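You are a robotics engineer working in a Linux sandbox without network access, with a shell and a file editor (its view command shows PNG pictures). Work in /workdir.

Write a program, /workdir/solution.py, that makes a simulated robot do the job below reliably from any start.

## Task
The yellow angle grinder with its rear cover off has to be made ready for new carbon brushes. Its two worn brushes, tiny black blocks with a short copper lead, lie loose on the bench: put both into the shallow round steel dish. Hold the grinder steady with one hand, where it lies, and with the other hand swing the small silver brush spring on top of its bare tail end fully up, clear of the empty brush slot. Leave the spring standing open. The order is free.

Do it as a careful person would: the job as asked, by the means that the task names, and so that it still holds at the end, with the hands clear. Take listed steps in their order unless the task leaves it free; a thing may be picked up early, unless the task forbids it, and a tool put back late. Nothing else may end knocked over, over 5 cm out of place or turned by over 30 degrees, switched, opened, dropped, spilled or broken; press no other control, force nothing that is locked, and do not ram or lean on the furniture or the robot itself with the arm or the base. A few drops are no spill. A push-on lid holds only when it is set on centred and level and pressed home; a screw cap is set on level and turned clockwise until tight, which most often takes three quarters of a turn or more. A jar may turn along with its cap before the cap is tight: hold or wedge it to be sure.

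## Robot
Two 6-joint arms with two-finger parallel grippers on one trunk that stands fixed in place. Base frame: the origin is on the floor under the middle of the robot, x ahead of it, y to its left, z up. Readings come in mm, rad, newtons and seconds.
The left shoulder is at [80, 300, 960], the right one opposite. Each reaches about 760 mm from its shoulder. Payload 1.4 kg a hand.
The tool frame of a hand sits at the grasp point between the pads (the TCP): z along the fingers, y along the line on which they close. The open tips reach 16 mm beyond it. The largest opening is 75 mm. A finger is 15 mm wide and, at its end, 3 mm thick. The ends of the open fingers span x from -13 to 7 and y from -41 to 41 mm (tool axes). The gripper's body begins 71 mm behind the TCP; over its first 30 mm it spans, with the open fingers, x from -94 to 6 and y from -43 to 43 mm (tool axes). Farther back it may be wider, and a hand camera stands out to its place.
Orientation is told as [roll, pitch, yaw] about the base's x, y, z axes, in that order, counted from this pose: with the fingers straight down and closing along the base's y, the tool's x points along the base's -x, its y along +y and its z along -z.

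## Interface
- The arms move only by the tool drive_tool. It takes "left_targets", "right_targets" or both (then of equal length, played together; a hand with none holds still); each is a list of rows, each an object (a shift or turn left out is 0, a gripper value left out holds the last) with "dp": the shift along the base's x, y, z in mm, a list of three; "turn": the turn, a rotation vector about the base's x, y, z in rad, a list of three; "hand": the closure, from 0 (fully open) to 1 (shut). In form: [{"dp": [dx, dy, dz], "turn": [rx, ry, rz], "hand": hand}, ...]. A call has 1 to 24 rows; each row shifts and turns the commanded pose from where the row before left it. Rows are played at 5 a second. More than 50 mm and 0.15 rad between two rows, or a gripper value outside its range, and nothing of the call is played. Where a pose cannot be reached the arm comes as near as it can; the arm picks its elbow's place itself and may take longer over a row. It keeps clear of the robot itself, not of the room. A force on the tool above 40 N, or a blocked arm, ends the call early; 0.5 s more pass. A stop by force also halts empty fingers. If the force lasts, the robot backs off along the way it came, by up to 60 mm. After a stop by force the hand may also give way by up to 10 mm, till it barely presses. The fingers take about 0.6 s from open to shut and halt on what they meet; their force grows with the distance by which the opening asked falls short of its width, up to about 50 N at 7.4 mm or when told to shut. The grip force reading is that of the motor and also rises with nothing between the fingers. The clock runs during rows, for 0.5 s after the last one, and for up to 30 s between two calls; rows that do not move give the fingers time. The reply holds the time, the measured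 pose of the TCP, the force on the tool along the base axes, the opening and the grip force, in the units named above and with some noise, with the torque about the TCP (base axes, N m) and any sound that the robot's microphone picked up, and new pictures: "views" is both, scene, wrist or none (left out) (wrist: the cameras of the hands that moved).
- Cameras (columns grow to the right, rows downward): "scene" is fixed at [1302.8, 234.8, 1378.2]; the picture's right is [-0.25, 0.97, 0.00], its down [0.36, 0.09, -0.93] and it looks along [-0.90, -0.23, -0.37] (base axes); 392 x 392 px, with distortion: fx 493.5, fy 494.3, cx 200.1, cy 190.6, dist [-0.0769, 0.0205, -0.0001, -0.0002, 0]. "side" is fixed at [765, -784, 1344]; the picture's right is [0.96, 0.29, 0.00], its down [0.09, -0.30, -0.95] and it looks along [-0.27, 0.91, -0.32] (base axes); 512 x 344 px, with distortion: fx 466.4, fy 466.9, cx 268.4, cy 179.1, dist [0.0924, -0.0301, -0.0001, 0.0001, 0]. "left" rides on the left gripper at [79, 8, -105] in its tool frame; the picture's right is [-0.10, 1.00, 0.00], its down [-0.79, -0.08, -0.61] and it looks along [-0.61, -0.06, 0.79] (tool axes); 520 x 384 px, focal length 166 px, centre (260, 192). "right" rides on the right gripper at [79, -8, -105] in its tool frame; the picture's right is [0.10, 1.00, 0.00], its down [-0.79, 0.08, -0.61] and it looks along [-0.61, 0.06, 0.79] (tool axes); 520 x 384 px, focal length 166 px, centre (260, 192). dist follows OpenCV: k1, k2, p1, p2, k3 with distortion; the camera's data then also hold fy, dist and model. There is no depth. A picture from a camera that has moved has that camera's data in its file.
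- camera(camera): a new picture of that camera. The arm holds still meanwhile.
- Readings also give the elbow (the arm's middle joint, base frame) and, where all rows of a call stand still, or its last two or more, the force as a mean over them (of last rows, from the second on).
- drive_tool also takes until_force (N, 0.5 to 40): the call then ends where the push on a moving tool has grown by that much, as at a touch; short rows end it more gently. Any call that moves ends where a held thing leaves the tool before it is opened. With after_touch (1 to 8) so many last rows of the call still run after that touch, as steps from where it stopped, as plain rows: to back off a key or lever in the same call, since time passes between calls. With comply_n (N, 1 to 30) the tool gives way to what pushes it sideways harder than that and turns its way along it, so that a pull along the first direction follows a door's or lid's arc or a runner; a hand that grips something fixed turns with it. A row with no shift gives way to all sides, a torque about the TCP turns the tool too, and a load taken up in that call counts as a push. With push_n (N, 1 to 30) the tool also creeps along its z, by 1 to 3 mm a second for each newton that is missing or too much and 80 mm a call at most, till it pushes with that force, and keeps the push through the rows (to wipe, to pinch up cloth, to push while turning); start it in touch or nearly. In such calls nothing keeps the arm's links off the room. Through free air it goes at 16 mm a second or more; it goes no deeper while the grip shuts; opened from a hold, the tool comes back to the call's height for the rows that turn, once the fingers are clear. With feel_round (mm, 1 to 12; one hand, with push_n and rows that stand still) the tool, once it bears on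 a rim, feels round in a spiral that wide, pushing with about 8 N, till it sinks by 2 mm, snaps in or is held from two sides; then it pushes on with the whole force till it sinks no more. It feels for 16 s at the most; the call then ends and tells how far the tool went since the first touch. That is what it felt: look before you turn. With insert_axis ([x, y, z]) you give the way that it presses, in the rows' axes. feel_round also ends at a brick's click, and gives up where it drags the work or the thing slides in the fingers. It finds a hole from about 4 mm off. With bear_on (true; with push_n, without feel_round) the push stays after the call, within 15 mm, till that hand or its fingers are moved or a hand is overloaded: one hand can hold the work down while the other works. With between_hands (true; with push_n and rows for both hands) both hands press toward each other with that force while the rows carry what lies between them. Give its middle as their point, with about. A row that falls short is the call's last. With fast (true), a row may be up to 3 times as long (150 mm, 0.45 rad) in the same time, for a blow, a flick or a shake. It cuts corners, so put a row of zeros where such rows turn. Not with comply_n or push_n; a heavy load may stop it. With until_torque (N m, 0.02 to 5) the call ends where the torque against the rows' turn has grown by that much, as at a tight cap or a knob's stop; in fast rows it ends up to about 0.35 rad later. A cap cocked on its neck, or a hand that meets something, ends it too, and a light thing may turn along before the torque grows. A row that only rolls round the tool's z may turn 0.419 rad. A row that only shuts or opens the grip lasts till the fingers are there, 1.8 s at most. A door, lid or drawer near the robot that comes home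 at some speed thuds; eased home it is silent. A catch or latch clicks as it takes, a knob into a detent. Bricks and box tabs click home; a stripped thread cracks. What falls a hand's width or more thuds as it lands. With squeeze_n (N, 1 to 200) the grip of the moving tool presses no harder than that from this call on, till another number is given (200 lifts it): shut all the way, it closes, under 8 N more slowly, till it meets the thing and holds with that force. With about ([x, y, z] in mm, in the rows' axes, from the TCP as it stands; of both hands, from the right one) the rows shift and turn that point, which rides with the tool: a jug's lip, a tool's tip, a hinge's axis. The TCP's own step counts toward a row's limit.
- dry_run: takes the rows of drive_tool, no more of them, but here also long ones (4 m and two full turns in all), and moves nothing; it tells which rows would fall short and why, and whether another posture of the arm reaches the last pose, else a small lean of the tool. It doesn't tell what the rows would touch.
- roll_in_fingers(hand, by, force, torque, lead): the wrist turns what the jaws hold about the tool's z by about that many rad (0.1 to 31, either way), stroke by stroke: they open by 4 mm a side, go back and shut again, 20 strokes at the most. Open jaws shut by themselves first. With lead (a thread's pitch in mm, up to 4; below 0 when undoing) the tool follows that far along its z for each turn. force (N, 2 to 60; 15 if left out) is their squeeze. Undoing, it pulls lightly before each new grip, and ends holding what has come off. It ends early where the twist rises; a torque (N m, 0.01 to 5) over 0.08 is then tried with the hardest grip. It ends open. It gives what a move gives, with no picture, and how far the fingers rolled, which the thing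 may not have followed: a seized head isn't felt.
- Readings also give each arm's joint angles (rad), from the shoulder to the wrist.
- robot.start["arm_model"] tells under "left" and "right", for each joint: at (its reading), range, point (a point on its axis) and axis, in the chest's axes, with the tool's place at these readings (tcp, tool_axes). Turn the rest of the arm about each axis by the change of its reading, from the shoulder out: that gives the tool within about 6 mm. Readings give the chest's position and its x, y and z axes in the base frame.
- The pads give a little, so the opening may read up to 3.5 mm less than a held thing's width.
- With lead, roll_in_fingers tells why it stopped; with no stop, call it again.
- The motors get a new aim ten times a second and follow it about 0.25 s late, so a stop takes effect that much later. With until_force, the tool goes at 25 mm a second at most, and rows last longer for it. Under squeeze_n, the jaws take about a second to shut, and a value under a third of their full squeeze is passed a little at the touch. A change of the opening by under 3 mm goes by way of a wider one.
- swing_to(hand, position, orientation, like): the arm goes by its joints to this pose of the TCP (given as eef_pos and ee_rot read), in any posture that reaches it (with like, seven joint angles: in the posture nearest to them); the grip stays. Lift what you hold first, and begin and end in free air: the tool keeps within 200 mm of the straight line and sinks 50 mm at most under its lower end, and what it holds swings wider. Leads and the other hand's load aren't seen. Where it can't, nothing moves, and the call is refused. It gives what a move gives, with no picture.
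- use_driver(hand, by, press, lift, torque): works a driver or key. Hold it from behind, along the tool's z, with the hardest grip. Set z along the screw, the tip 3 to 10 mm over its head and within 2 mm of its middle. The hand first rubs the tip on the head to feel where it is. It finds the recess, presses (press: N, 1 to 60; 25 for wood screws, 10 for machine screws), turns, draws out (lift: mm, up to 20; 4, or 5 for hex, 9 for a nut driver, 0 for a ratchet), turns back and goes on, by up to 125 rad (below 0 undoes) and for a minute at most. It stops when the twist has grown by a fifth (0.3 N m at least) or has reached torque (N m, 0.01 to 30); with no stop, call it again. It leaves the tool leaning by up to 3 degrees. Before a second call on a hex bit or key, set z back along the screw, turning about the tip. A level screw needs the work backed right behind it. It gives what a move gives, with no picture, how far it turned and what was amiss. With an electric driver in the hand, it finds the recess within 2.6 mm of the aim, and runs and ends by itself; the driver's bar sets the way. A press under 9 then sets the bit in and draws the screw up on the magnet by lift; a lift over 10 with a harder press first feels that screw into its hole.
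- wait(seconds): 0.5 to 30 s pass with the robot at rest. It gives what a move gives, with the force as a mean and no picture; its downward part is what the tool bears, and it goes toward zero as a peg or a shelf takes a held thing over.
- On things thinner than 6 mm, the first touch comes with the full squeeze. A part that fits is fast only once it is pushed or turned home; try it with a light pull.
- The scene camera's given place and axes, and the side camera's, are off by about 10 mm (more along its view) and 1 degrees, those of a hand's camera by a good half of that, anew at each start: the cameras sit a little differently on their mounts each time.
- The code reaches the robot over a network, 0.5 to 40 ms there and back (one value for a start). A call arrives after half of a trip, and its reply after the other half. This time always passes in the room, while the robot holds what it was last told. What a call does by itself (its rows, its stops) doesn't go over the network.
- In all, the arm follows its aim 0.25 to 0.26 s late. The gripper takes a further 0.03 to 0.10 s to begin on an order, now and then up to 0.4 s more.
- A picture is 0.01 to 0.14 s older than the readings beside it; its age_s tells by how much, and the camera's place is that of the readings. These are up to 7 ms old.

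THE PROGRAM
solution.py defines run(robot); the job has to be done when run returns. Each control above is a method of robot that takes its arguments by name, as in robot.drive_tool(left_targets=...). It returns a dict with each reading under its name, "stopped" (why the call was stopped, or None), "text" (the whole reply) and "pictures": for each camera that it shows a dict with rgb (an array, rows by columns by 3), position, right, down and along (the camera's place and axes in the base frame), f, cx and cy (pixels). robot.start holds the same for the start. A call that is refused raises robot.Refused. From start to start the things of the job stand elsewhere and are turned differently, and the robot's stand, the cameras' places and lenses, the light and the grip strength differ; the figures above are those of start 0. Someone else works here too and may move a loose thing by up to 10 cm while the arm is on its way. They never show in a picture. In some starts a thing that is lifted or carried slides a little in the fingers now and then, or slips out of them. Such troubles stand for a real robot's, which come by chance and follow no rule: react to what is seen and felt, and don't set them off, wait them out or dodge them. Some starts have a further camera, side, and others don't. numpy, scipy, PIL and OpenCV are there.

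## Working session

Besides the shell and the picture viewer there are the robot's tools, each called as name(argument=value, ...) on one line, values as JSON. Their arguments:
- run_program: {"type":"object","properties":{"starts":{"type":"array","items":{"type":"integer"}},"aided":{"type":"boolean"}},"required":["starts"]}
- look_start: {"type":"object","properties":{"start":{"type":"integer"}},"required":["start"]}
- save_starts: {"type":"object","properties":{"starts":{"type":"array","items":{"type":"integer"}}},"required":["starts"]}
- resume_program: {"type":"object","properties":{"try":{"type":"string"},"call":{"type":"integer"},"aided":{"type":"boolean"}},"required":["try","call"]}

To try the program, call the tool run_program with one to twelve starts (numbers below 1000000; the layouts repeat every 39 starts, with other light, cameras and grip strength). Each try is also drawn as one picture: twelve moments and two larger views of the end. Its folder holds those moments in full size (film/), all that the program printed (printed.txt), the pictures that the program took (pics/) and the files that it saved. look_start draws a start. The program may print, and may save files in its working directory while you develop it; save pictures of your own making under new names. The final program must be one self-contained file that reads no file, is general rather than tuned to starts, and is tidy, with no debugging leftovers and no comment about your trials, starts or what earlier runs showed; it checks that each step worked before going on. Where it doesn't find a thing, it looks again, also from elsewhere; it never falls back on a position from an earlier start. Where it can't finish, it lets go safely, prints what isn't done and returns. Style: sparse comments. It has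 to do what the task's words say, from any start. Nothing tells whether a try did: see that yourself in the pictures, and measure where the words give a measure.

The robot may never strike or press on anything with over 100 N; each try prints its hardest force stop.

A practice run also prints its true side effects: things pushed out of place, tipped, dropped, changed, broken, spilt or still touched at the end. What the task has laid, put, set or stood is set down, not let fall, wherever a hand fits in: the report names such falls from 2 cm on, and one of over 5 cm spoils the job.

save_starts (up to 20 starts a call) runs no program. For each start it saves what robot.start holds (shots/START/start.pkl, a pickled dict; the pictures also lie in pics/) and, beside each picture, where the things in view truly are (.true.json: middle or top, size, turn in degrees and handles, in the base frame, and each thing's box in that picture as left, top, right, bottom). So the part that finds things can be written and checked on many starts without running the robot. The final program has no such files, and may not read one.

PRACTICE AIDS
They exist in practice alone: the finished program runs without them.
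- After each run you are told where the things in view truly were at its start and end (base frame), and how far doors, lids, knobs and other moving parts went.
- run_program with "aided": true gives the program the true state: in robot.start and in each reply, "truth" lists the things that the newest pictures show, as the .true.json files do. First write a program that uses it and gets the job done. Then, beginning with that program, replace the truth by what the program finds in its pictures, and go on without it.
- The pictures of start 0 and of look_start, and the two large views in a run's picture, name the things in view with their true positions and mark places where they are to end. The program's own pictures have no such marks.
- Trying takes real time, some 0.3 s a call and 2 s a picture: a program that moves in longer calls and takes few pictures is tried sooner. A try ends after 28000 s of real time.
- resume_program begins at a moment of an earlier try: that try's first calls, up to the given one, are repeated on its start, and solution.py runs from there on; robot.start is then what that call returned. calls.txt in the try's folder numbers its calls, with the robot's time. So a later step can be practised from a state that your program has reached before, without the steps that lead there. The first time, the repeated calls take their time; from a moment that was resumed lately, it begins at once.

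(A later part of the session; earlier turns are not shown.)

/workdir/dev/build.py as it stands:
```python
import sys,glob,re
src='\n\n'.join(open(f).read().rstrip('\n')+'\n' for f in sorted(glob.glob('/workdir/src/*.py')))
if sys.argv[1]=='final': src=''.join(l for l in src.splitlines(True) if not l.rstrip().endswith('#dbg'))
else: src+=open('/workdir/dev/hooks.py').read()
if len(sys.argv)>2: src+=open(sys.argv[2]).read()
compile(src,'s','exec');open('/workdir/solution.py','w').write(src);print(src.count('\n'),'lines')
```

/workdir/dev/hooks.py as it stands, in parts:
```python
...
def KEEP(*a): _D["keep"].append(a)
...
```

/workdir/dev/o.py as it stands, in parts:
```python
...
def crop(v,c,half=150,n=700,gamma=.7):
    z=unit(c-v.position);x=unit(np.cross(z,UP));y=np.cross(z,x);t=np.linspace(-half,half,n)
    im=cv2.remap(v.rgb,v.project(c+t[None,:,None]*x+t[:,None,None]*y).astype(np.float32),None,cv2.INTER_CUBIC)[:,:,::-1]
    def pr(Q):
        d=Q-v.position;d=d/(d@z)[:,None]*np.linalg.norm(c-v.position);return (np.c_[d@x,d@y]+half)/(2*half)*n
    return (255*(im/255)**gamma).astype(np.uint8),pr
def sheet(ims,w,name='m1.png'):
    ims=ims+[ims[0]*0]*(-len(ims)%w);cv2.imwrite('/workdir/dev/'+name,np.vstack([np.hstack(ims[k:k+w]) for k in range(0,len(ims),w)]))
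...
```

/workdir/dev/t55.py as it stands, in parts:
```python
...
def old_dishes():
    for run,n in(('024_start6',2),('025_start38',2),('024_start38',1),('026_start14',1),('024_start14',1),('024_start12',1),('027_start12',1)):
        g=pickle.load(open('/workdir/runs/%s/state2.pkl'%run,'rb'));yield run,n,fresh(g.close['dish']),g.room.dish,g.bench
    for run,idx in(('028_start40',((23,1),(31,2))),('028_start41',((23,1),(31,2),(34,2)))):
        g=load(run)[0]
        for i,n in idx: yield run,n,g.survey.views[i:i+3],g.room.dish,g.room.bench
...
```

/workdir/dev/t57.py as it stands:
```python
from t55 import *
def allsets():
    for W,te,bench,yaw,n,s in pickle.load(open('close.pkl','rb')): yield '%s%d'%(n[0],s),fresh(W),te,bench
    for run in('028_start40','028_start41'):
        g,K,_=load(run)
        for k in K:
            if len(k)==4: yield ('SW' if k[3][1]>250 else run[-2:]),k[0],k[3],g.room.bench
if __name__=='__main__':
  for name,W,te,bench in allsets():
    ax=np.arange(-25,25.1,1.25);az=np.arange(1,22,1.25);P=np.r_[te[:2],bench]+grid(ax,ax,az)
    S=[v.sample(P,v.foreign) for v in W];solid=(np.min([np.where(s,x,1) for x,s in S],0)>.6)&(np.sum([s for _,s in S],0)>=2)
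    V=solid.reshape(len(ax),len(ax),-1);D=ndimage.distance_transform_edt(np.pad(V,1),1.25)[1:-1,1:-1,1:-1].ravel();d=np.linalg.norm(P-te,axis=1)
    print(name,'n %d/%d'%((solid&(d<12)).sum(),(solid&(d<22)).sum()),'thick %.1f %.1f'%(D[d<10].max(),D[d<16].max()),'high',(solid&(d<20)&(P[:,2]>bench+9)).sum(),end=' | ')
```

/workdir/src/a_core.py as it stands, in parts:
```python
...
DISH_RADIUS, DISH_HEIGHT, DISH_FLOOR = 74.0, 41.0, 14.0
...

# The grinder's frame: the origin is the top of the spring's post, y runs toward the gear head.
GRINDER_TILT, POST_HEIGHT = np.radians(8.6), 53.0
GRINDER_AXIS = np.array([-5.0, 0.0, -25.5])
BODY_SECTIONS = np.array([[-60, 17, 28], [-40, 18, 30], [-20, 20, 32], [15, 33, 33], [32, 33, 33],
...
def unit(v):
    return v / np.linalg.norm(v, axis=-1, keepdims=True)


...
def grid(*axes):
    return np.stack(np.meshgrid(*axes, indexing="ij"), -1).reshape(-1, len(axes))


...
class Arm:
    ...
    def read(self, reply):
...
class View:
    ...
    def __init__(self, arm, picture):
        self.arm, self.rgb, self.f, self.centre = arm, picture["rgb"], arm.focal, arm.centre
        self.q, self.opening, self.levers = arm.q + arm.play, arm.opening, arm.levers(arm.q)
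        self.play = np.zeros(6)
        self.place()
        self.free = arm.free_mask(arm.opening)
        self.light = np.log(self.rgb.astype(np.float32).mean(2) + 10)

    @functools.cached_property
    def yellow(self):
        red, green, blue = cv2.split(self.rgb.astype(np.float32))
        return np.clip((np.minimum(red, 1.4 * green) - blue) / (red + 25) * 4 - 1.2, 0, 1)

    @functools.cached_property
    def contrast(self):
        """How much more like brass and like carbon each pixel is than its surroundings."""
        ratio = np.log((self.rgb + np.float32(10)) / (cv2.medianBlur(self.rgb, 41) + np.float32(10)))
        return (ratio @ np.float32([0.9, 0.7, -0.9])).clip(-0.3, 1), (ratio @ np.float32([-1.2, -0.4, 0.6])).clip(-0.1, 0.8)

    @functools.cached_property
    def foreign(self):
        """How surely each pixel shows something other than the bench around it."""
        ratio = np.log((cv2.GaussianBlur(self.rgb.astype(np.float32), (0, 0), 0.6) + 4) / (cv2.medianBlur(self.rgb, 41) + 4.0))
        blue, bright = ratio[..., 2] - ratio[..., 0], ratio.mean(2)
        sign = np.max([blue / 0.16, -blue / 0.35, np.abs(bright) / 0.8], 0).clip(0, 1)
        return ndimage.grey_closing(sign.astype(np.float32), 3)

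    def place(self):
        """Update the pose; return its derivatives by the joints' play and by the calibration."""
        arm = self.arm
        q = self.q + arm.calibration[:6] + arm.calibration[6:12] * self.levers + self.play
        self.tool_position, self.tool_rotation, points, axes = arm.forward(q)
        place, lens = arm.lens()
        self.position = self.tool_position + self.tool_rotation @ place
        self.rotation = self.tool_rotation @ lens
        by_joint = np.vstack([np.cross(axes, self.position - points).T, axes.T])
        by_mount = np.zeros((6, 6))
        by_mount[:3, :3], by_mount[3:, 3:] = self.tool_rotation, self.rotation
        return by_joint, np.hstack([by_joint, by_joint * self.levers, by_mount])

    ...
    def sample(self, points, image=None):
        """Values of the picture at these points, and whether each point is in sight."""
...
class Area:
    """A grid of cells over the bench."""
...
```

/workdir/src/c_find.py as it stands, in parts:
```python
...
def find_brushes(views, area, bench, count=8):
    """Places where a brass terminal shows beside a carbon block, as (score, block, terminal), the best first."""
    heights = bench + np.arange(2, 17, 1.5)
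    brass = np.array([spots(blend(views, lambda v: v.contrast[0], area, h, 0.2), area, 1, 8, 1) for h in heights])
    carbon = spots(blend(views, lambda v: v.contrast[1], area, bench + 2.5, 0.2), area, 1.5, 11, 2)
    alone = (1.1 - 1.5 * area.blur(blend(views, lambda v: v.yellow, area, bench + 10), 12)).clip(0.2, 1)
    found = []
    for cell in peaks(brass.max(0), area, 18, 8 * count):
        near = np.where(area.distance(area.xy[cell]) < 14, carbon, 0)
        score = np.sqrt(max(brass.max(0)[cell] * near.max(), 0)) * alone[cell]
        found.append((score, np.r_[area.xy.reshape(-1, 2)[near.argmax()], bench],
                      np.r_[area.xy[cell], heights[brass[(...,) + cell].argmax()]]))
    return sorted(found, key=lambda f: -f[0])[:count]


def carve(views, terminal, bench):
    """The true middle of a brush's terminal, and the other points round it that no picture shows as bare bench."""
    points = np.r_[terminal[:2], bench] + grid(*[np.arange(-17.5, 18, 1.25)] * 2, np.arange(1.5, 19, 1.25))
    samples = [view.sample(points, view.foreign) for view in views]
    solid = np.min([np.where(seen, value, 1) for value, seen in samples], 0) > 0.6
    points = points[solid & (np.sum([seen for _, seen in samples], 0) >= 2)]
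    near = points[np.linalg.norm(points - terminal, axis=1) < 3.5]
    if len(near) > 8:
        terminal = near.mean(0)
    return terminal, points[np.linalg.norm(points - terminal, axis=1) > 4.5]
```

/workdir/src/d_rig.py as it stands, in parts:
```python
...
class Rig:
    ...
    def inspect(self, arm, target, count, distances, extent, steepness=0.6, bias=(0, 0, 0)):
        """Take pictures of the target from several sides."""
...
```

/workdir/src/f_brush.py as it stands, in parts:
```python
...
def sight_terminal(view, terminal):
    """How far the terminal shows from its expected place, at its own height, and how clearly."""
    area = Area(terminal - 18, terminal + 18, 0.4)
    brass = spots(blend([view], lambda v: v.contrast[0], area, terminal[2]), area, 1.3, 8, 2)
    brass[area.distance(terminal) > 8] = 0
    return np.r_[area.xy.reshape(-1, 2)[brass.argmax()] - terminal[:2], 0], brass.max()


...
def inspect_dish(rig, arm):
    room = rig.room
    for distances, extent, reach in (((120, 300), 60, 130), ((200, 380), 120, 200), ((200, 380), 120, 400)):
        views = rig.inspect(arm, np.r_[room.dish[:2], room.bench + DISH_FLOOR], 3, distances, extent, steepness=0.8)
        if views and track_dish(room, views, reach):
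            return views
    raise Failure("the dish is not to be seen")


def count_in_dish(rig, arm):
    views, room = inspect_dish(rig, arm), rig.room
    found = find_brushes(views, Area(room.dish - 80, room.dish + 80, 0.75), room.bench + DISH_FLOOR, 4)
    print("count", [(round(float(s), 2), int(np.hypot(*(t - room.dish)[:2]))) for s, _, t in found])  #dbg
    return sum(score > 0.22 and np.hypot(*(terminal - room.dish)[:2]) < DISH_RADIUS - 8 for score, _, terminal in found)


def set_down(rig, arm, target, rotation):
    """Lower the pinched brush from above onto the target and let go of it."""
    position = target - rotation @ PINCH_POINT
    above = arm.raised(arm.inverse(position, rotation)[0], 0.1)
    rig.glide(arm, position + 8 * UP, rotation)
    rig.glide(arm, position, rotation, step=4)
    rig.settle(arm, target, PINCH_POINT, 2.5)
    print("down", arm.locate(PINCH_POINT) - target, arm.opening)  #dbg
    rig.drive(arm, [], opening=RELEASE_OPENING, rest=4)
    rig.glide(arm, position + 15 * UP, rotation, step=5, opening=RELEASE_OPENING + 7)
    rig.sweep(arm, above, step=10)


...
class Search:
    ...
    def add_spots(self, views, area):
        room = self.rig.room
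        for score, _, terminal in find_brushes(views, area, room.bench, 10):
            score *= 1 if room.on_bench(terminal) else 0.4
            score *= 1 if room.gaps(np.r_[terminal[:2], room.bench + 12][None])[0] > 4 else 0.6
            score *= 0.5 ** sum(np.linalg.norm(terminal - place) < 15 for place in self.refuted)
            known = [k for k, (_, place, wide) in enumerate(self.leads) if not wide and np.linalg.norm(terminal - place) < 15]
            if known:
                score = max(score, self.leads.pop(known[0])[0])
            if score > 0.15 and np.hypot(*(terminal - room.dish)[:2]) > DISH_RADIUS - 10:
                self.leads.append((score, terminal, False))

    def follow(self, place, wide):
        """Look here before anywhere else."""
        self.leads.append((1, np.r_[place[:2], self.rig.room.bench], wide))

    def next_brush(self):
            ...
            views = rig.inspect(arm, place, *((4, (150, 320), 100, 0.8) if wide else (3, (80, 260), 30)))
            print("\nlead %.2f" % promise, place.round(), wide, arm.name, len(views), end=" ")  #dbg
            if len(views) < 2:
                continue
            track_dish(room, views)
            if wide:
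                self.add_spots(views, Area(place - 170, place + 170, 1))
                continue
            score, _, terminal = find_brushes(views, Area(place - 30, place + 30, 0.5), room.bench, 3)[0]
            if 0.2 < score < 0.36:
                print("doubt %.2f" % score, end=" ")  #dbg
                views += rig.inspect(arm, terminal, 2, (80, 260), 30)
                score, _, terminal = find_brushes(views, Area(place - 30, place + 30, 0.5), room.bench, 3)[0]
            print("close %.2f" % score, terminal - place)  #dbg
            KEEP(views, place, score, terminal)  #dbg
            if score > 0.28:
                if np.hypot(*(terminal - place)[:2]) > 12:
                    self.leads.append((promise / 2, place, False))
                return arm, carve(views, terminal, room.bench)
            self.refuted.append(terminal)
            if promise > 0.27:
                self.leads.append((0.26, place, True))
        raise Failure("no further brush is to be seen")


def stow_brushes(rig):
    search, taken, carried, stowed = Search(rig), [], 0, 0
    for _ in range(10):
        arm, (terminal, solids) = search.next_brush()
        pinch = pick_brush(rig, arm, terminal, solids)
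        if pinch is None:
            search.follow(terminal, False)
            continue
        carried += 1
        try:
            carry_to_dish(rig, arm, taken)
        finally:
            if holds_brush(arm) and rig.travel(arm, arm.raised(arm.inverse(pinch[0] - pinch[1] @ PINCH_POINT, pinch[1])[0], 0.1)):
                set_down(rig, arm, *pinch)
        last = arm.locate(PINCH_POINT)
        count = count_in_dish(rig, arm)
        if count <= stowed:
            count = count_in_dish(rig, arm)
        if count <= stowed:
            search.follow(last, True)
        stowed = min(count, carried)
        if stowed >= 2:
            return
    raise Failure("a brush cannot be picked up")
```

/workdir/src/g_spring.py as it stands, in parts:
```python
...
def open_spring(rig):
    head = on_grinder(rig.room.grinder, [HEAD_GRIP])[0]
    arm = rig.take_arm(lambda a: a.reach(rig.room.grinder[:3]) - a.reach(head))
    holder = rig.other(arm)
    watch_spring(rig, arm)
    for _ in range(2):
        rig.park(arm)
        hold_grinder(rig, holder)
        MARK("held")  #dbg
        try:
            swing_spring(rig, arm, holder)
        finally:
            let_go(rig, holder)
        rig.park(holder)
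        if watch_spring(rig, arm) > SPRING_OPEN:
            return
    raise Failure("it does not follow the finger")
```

```bash
cd /workdir; python - <<'E'
def sub(f,a,b,n=1):
    s=open(f).read();assert a in s,(f,a);open(f,'w').write(s.replace(a,b,n))
s=open('src/a_core.py').read()
i=s.index('    @functools.cached_property\n    def contrast');j=s.index('    def place(self)')
s=s[:i]+'''    @functools.cached_property
    def contrast(self):
        """For each material, how much more like it each pixel is than its surroundings."""
        ratio = np.log((self.rgb + np.float32(10)) / (cv2.medianBlur(self.rgb, 41) + np.float32(10)))
        return {name: (ratio @ np.float32(weights)).clip(*limits) for name, (weights, limits) in MATERIALS.items()}

    @functools.cached_property
    def foreign(self):
        """How surely each pixel shows something other than the bench around it."""
        small = cv2.resize(self.rgb, None, fx=0.25, fy=0.25, interpolation=cv2.INTER_AREA)
        bench = cv2.resize(cv2.medianBlur(small, 25), self.rgb.shape[1::-1])
        ratio = np.log((cv2.GaussianBlur(self.rgb.astype(np.float32), (0, 0), 0.6) + 4) / (bench + 4.0))
        blue, bright = ratio[..., 2] - ratio[..., 0], ratio.mean(2)
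        sign = np.max([blue / 0.16, -blue / 0.35, np.abs(bright) / 0.8], 0).clip(0, 1)
        return ndimage.grey_closing(sign.astype(np.float32), 3)

'''+s[j:]
s=s.replace('''

# The grinder's frame''','''
# Weights of the log colours, and the limits of their sum.
MATERIALS = {"brass": ([0.9, 0.7, -0.9], (-0.3, 1)), "brass on steel": ([0, 1, -1], (-0.1, 0.6)),
             "carbon": ([-1.2, -0.4, 0.6], (-0.1, 0.8)), "copper": ([1, -1.25, 0.25], (0, 1))}

# The grinder's frame''',1)
open('src/a_core.py','w').write(s)
for f in('src/c_find.py','src/f_brush.py'):
    s=open(f).read().replace('contrast[0]','contrast["brass"]').replace('contrast[1]','contrast["carbon"]');open(f,'w').write(s)
s=open('src/c_find.py').read()
s=s.replace('''as (score, block, terminal), the best first''','''as (score, terminal), the best first''')
s=s.replace('''        near = np.where(area.distance(area.xy[cell]) < 14, carbon, 0)
        score = np.sqrt(max(brass.max(0)[cell] * near.max(), 0)) * alone[cell]
        found.append((score, np.r_[area.xy.reshape(-1, 2)[near.argmax()], bench],
                      np.r_[area.xy[cell], heights[brass[(...,) + cell].argmax()]]))
''','''        column, block = brass[(...,) + cell], carbon[area.distance(area.xy[cell]) < 14].max()
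        score = np.sqrt(max(column.max(), 0) * max(block, 0)) * alone[cell]
        found.append((score, np.r_[area.xy[cell], heights[column.argmax()]]))
''')
i=s.index('def carve')
s=s[:i]+'''def examine_brush(views, place, bench):
    """From close pictures: how much like a brush the thing here is, its terminal, and the solid points round that."""
    score, terminal = find_brushes(views, Area(place - 30, place + 30, 0.5), bench, 3)[0]
    step, across = 1.25, np.arange(-20, 21, 1.25)
    points = np.r_[terminal[:2], bench] + grid(across, across, np.arange(1.5, 20, step))
    foreign, seen = map(np.array, zip(*(view.sample(points, view.foreign) for view in views)))
    solid = (np.where(seen, foreign, 1).min(0) > 0.6) & (seen.sum(0) >= 2)
    near = solid & (np.linalg.norm(points - terminal, axis=1) < 3.5)
    if near.sum() > 8:
        terminal = points[near].mean(0)
    distance = np.linalg.norm(points - terminal, axis=1)

    # Other things have brass tabs too, but on a thick body and with no copper lead.
    depth = ndimage.distance_transform_edt(np.pad(solid.reshape(len(across), len(across), -1), 1), step)
    thickness = depth[1:-1, 1:-1, 1:-1].ravel()[distance < 15].max()
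    lead = points[(distance > 2.5) & (distance < 7)]
    copper = np.sort([np.multiply(*view.sample(lead, view.contrast["copper"])) for view in views], 0)[-2].max()
    needed = 0.1 + 0.04 * max(thickness - 4.5, 0)
    print("[%.2f thick %.1f copper %.2f]" % (score, thickness, copper), end=" ")  #dbg
    return score * min(copper / needed, 1) ** 2, terminal, points[solid & (distance > 4.5)]


def count_terminals(views, dish, bench):
    """The number of brass terminals that show in the dish."""
    points = grid(np.arange(-66.0, 67), np.arange(-66.0, 67), np.arange(1, 20, 1.5))
    points = points[np.hypot(*points.T[:2]) < 66] + [*dish[:2], bench + DISH_FLOOR]
    blurs = [1.1 * view.f / np.linalg.norm(view.position - dish) for view in views]
    brass = np.array([np.multiply(*view.sample(points, cv2.GaussianBlur(view.contrast["brass on steel"], (0, 0), blur)))
                      for view, blur in zip(views, blurs)])
    for count in range(2):
        score = (brass.mean(0) + np.sort(brass, 0)[-2]) / 2
        print("%.2f" % score.max(), (points[score.argmax()] - dish).round(), end=" ")  #dbg
        if score.max() < 0.18:
            return count
        best = points[score.argmax()]
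        for values, view in zip(brass, views):
            values[np.linalg.norm(np.cross(points - best, unit(best - view.position)), axis=1) < 7] = 0
    return 2
'''
open('src/c_find.py','w').write(s)
f='src/f_brush.py'
s=open(f).read()
i=s.index('def count_in_dish');j=s.index('def set_down')
s=s[:i]+s[j:]
s=s.replace('for score, _, terminal in find_brushes','for score, terminal in find_brushes')
i=s.index('            score, _, terminal = find_brushes(views, Area(place - 30');j=s.index('            KEEP(views')
s=s[:i]+'''            score, terminal, solids = examine_brush(views, place, room.bench)
            if 0.18 < score < 0.34:
                views += rig.inspect(arm, terminal, 2, (80, 260), 30)
                score, terminal, solids = examine_brush(views, place, room.bench)
            print("close %.2f" % score, terminal - place)  #dbg
'''+s[j:]
s=s.replace('return arm, carve(views, terminal, room.bench)','return arm, terminal, solids').replace('arm, (terminal, solids) =','arm, terminal, solids =')
s=s.replace('''        count = count_in_dish(rig, arm)
        if count <= stowed:
            count = count_in_dish(rig, arm)
        if count <= stowed:
            search.follow(last, True)
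''','''        for _ in range(2):
            count = count_terminals(inspect_dish(rig, arm), rig.room.dish, rig.room.bench)
            if count > stowed:
                break
        else:
            search.follow(last, True)
''').replace('if views and track_dish','if len(views) > 1 and track_dish')
open(f,'w').write(s)
E
cd dev; cat > t60.py <<'E'
from t57 import *
for name,W,te,bench in allsets():
    print(name,end=' ');sc,t2,so=examine_brush(W,te,bench);print('%.2f'%sc,len(so),end=' | ')
print()
for run,n,W,dish,bench in old_dishes(): 
    print(run,n,count_terminals(W,dish,bench),end=' | ')
    if run=='024_start14': sheet([crop(v,dish-[0,0,27],80,340)[0] for v in W],3)
E
python t60.py
```

```text
w1 [0.53 thick 2.8 copper 0.28] 0.53 203 | u1 [0.57 thick 3.8 copper 0.25] 0.57 342 | w10 [0.50 thick 2.8 copper 0.23] 0.50 140 | u10 [0.56 thick 3.8 copper 0.28] 0.56 499 | w13 [0.51 thick 2.5 copper 0.15] 0.51 106 | u13 [0.58 thick 2.8 copper 0.18] 0.58 263 | w6 [0.62 thick 3.1 copper 0.20] 0.62 1218 | u6 [0.60 thick 4.0 copper 0.25] 0.60 505 | u14 [0.57 thick 4.0 copper 0.31] 0.57 459 | w38 [0.50 thick 2.8 copper 0.32] 0.50 437 | u38 [0.39 thick 3.1 copper 0.26] 0.39 311 | w12 [0.36 thick 4.5 copper 0.53] 0.36 1399 | u12 [0.62 thick 3.8 copper 0.32] 0.62 307 | w6 [0.58 thick 4.7 copper 0.27] 0.58 1866 | u6 [0.63 thick 4.0 copper 0.17] 0.63 448 | 40 [0.55 thick 3.5 copper 0.17] 0.55 354 | 40 [0.47 thick 2.8 copper 0.25] 0.47 120 | 41 [0.57 thick 3.1 copper 0.23] 0.57 276 | 41 [0.40 thick 2.8 copper 0.23] 0.40 86 | SW [0.47 thick 6.7 copper 0.06] 0.04 2351 | SW [0.55 thick 3.1 copper 0.04] 0.10 764 | SW [0.65 thick 7.5 copper 0.08] 0.10 2346 | SW [0.64 thick 7.5 copper 0.09] 0.10 2304 | SW [0.67 thick 8.1 copper 0.06] 0.04 3616 | SW [0.62 thick 6.7 copper 0.06] 0.06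 3169 | SW [0.51 thick 7.5 copper 0.10] 0.11 2963 | SW [0.68 thick 7.5 copper 0.07] 0.08 2386 | 
0.42 [ -2. -11. -16.] 0.37 [  6.   1. -16.] 024_start6 2 2 | 0.49 [ -7. -30. -18.] 0.47 [ 31. -21. -26.] 025_start38 2 2 | 0.45 [ -4.  16. -26.] 0.14 [  3.  16. -24.] 024_start38 1 1 | 0.50 [ 13.   5. -26.] 0.10 [ 11.  13. -26.] 026_start14 1 1 | 0.12 [ 27.  27. -26.] 024_start14 1 0 | 0.49 [ 15.   3. -30.] 0.04 [ 24.  15. -30.] 024_start12 1 1 | 0.49 [  0.   0. -22.] 0.10 [ 55. -35. -12.] 027_start12 1 1 | 0.47 [ -4.   5. -17.] 0.04 [-34. -42. -26.] 028_start40 1 1 | 0.43 [ -5.   5. -17.] 0.29 [ 44. -22. -26.] 028_start40 2 2 | 0.46 [ 11. -15. -20.] 0.03 [-65. -11. -26.] 028_start41 1 1 | 0.40 [ 21. -23. -26.] 0.19 [ 10. -15. -20.] 028_start41 2 2 | 0.47 [ 11. -15. -20.] 0.30 [ 21. -23. -26.] 028_start41 2 2 | 
```

View /workdir/dev/m1.png

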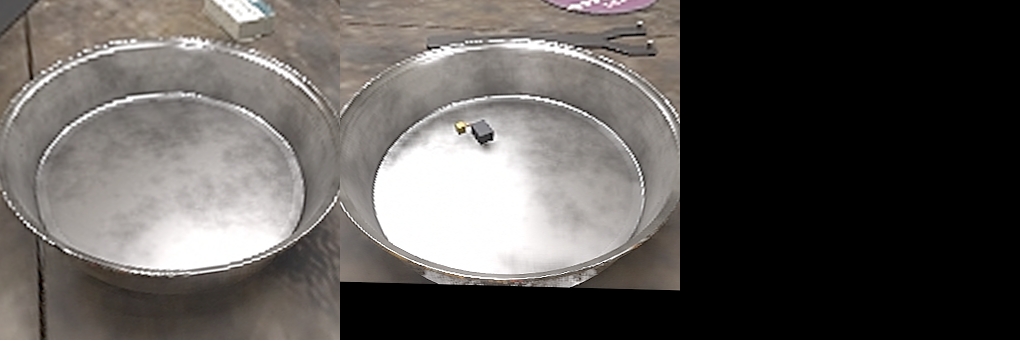

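```bash
cd /workdir; python dev/build.py dev
```

```text
1502 lines
```

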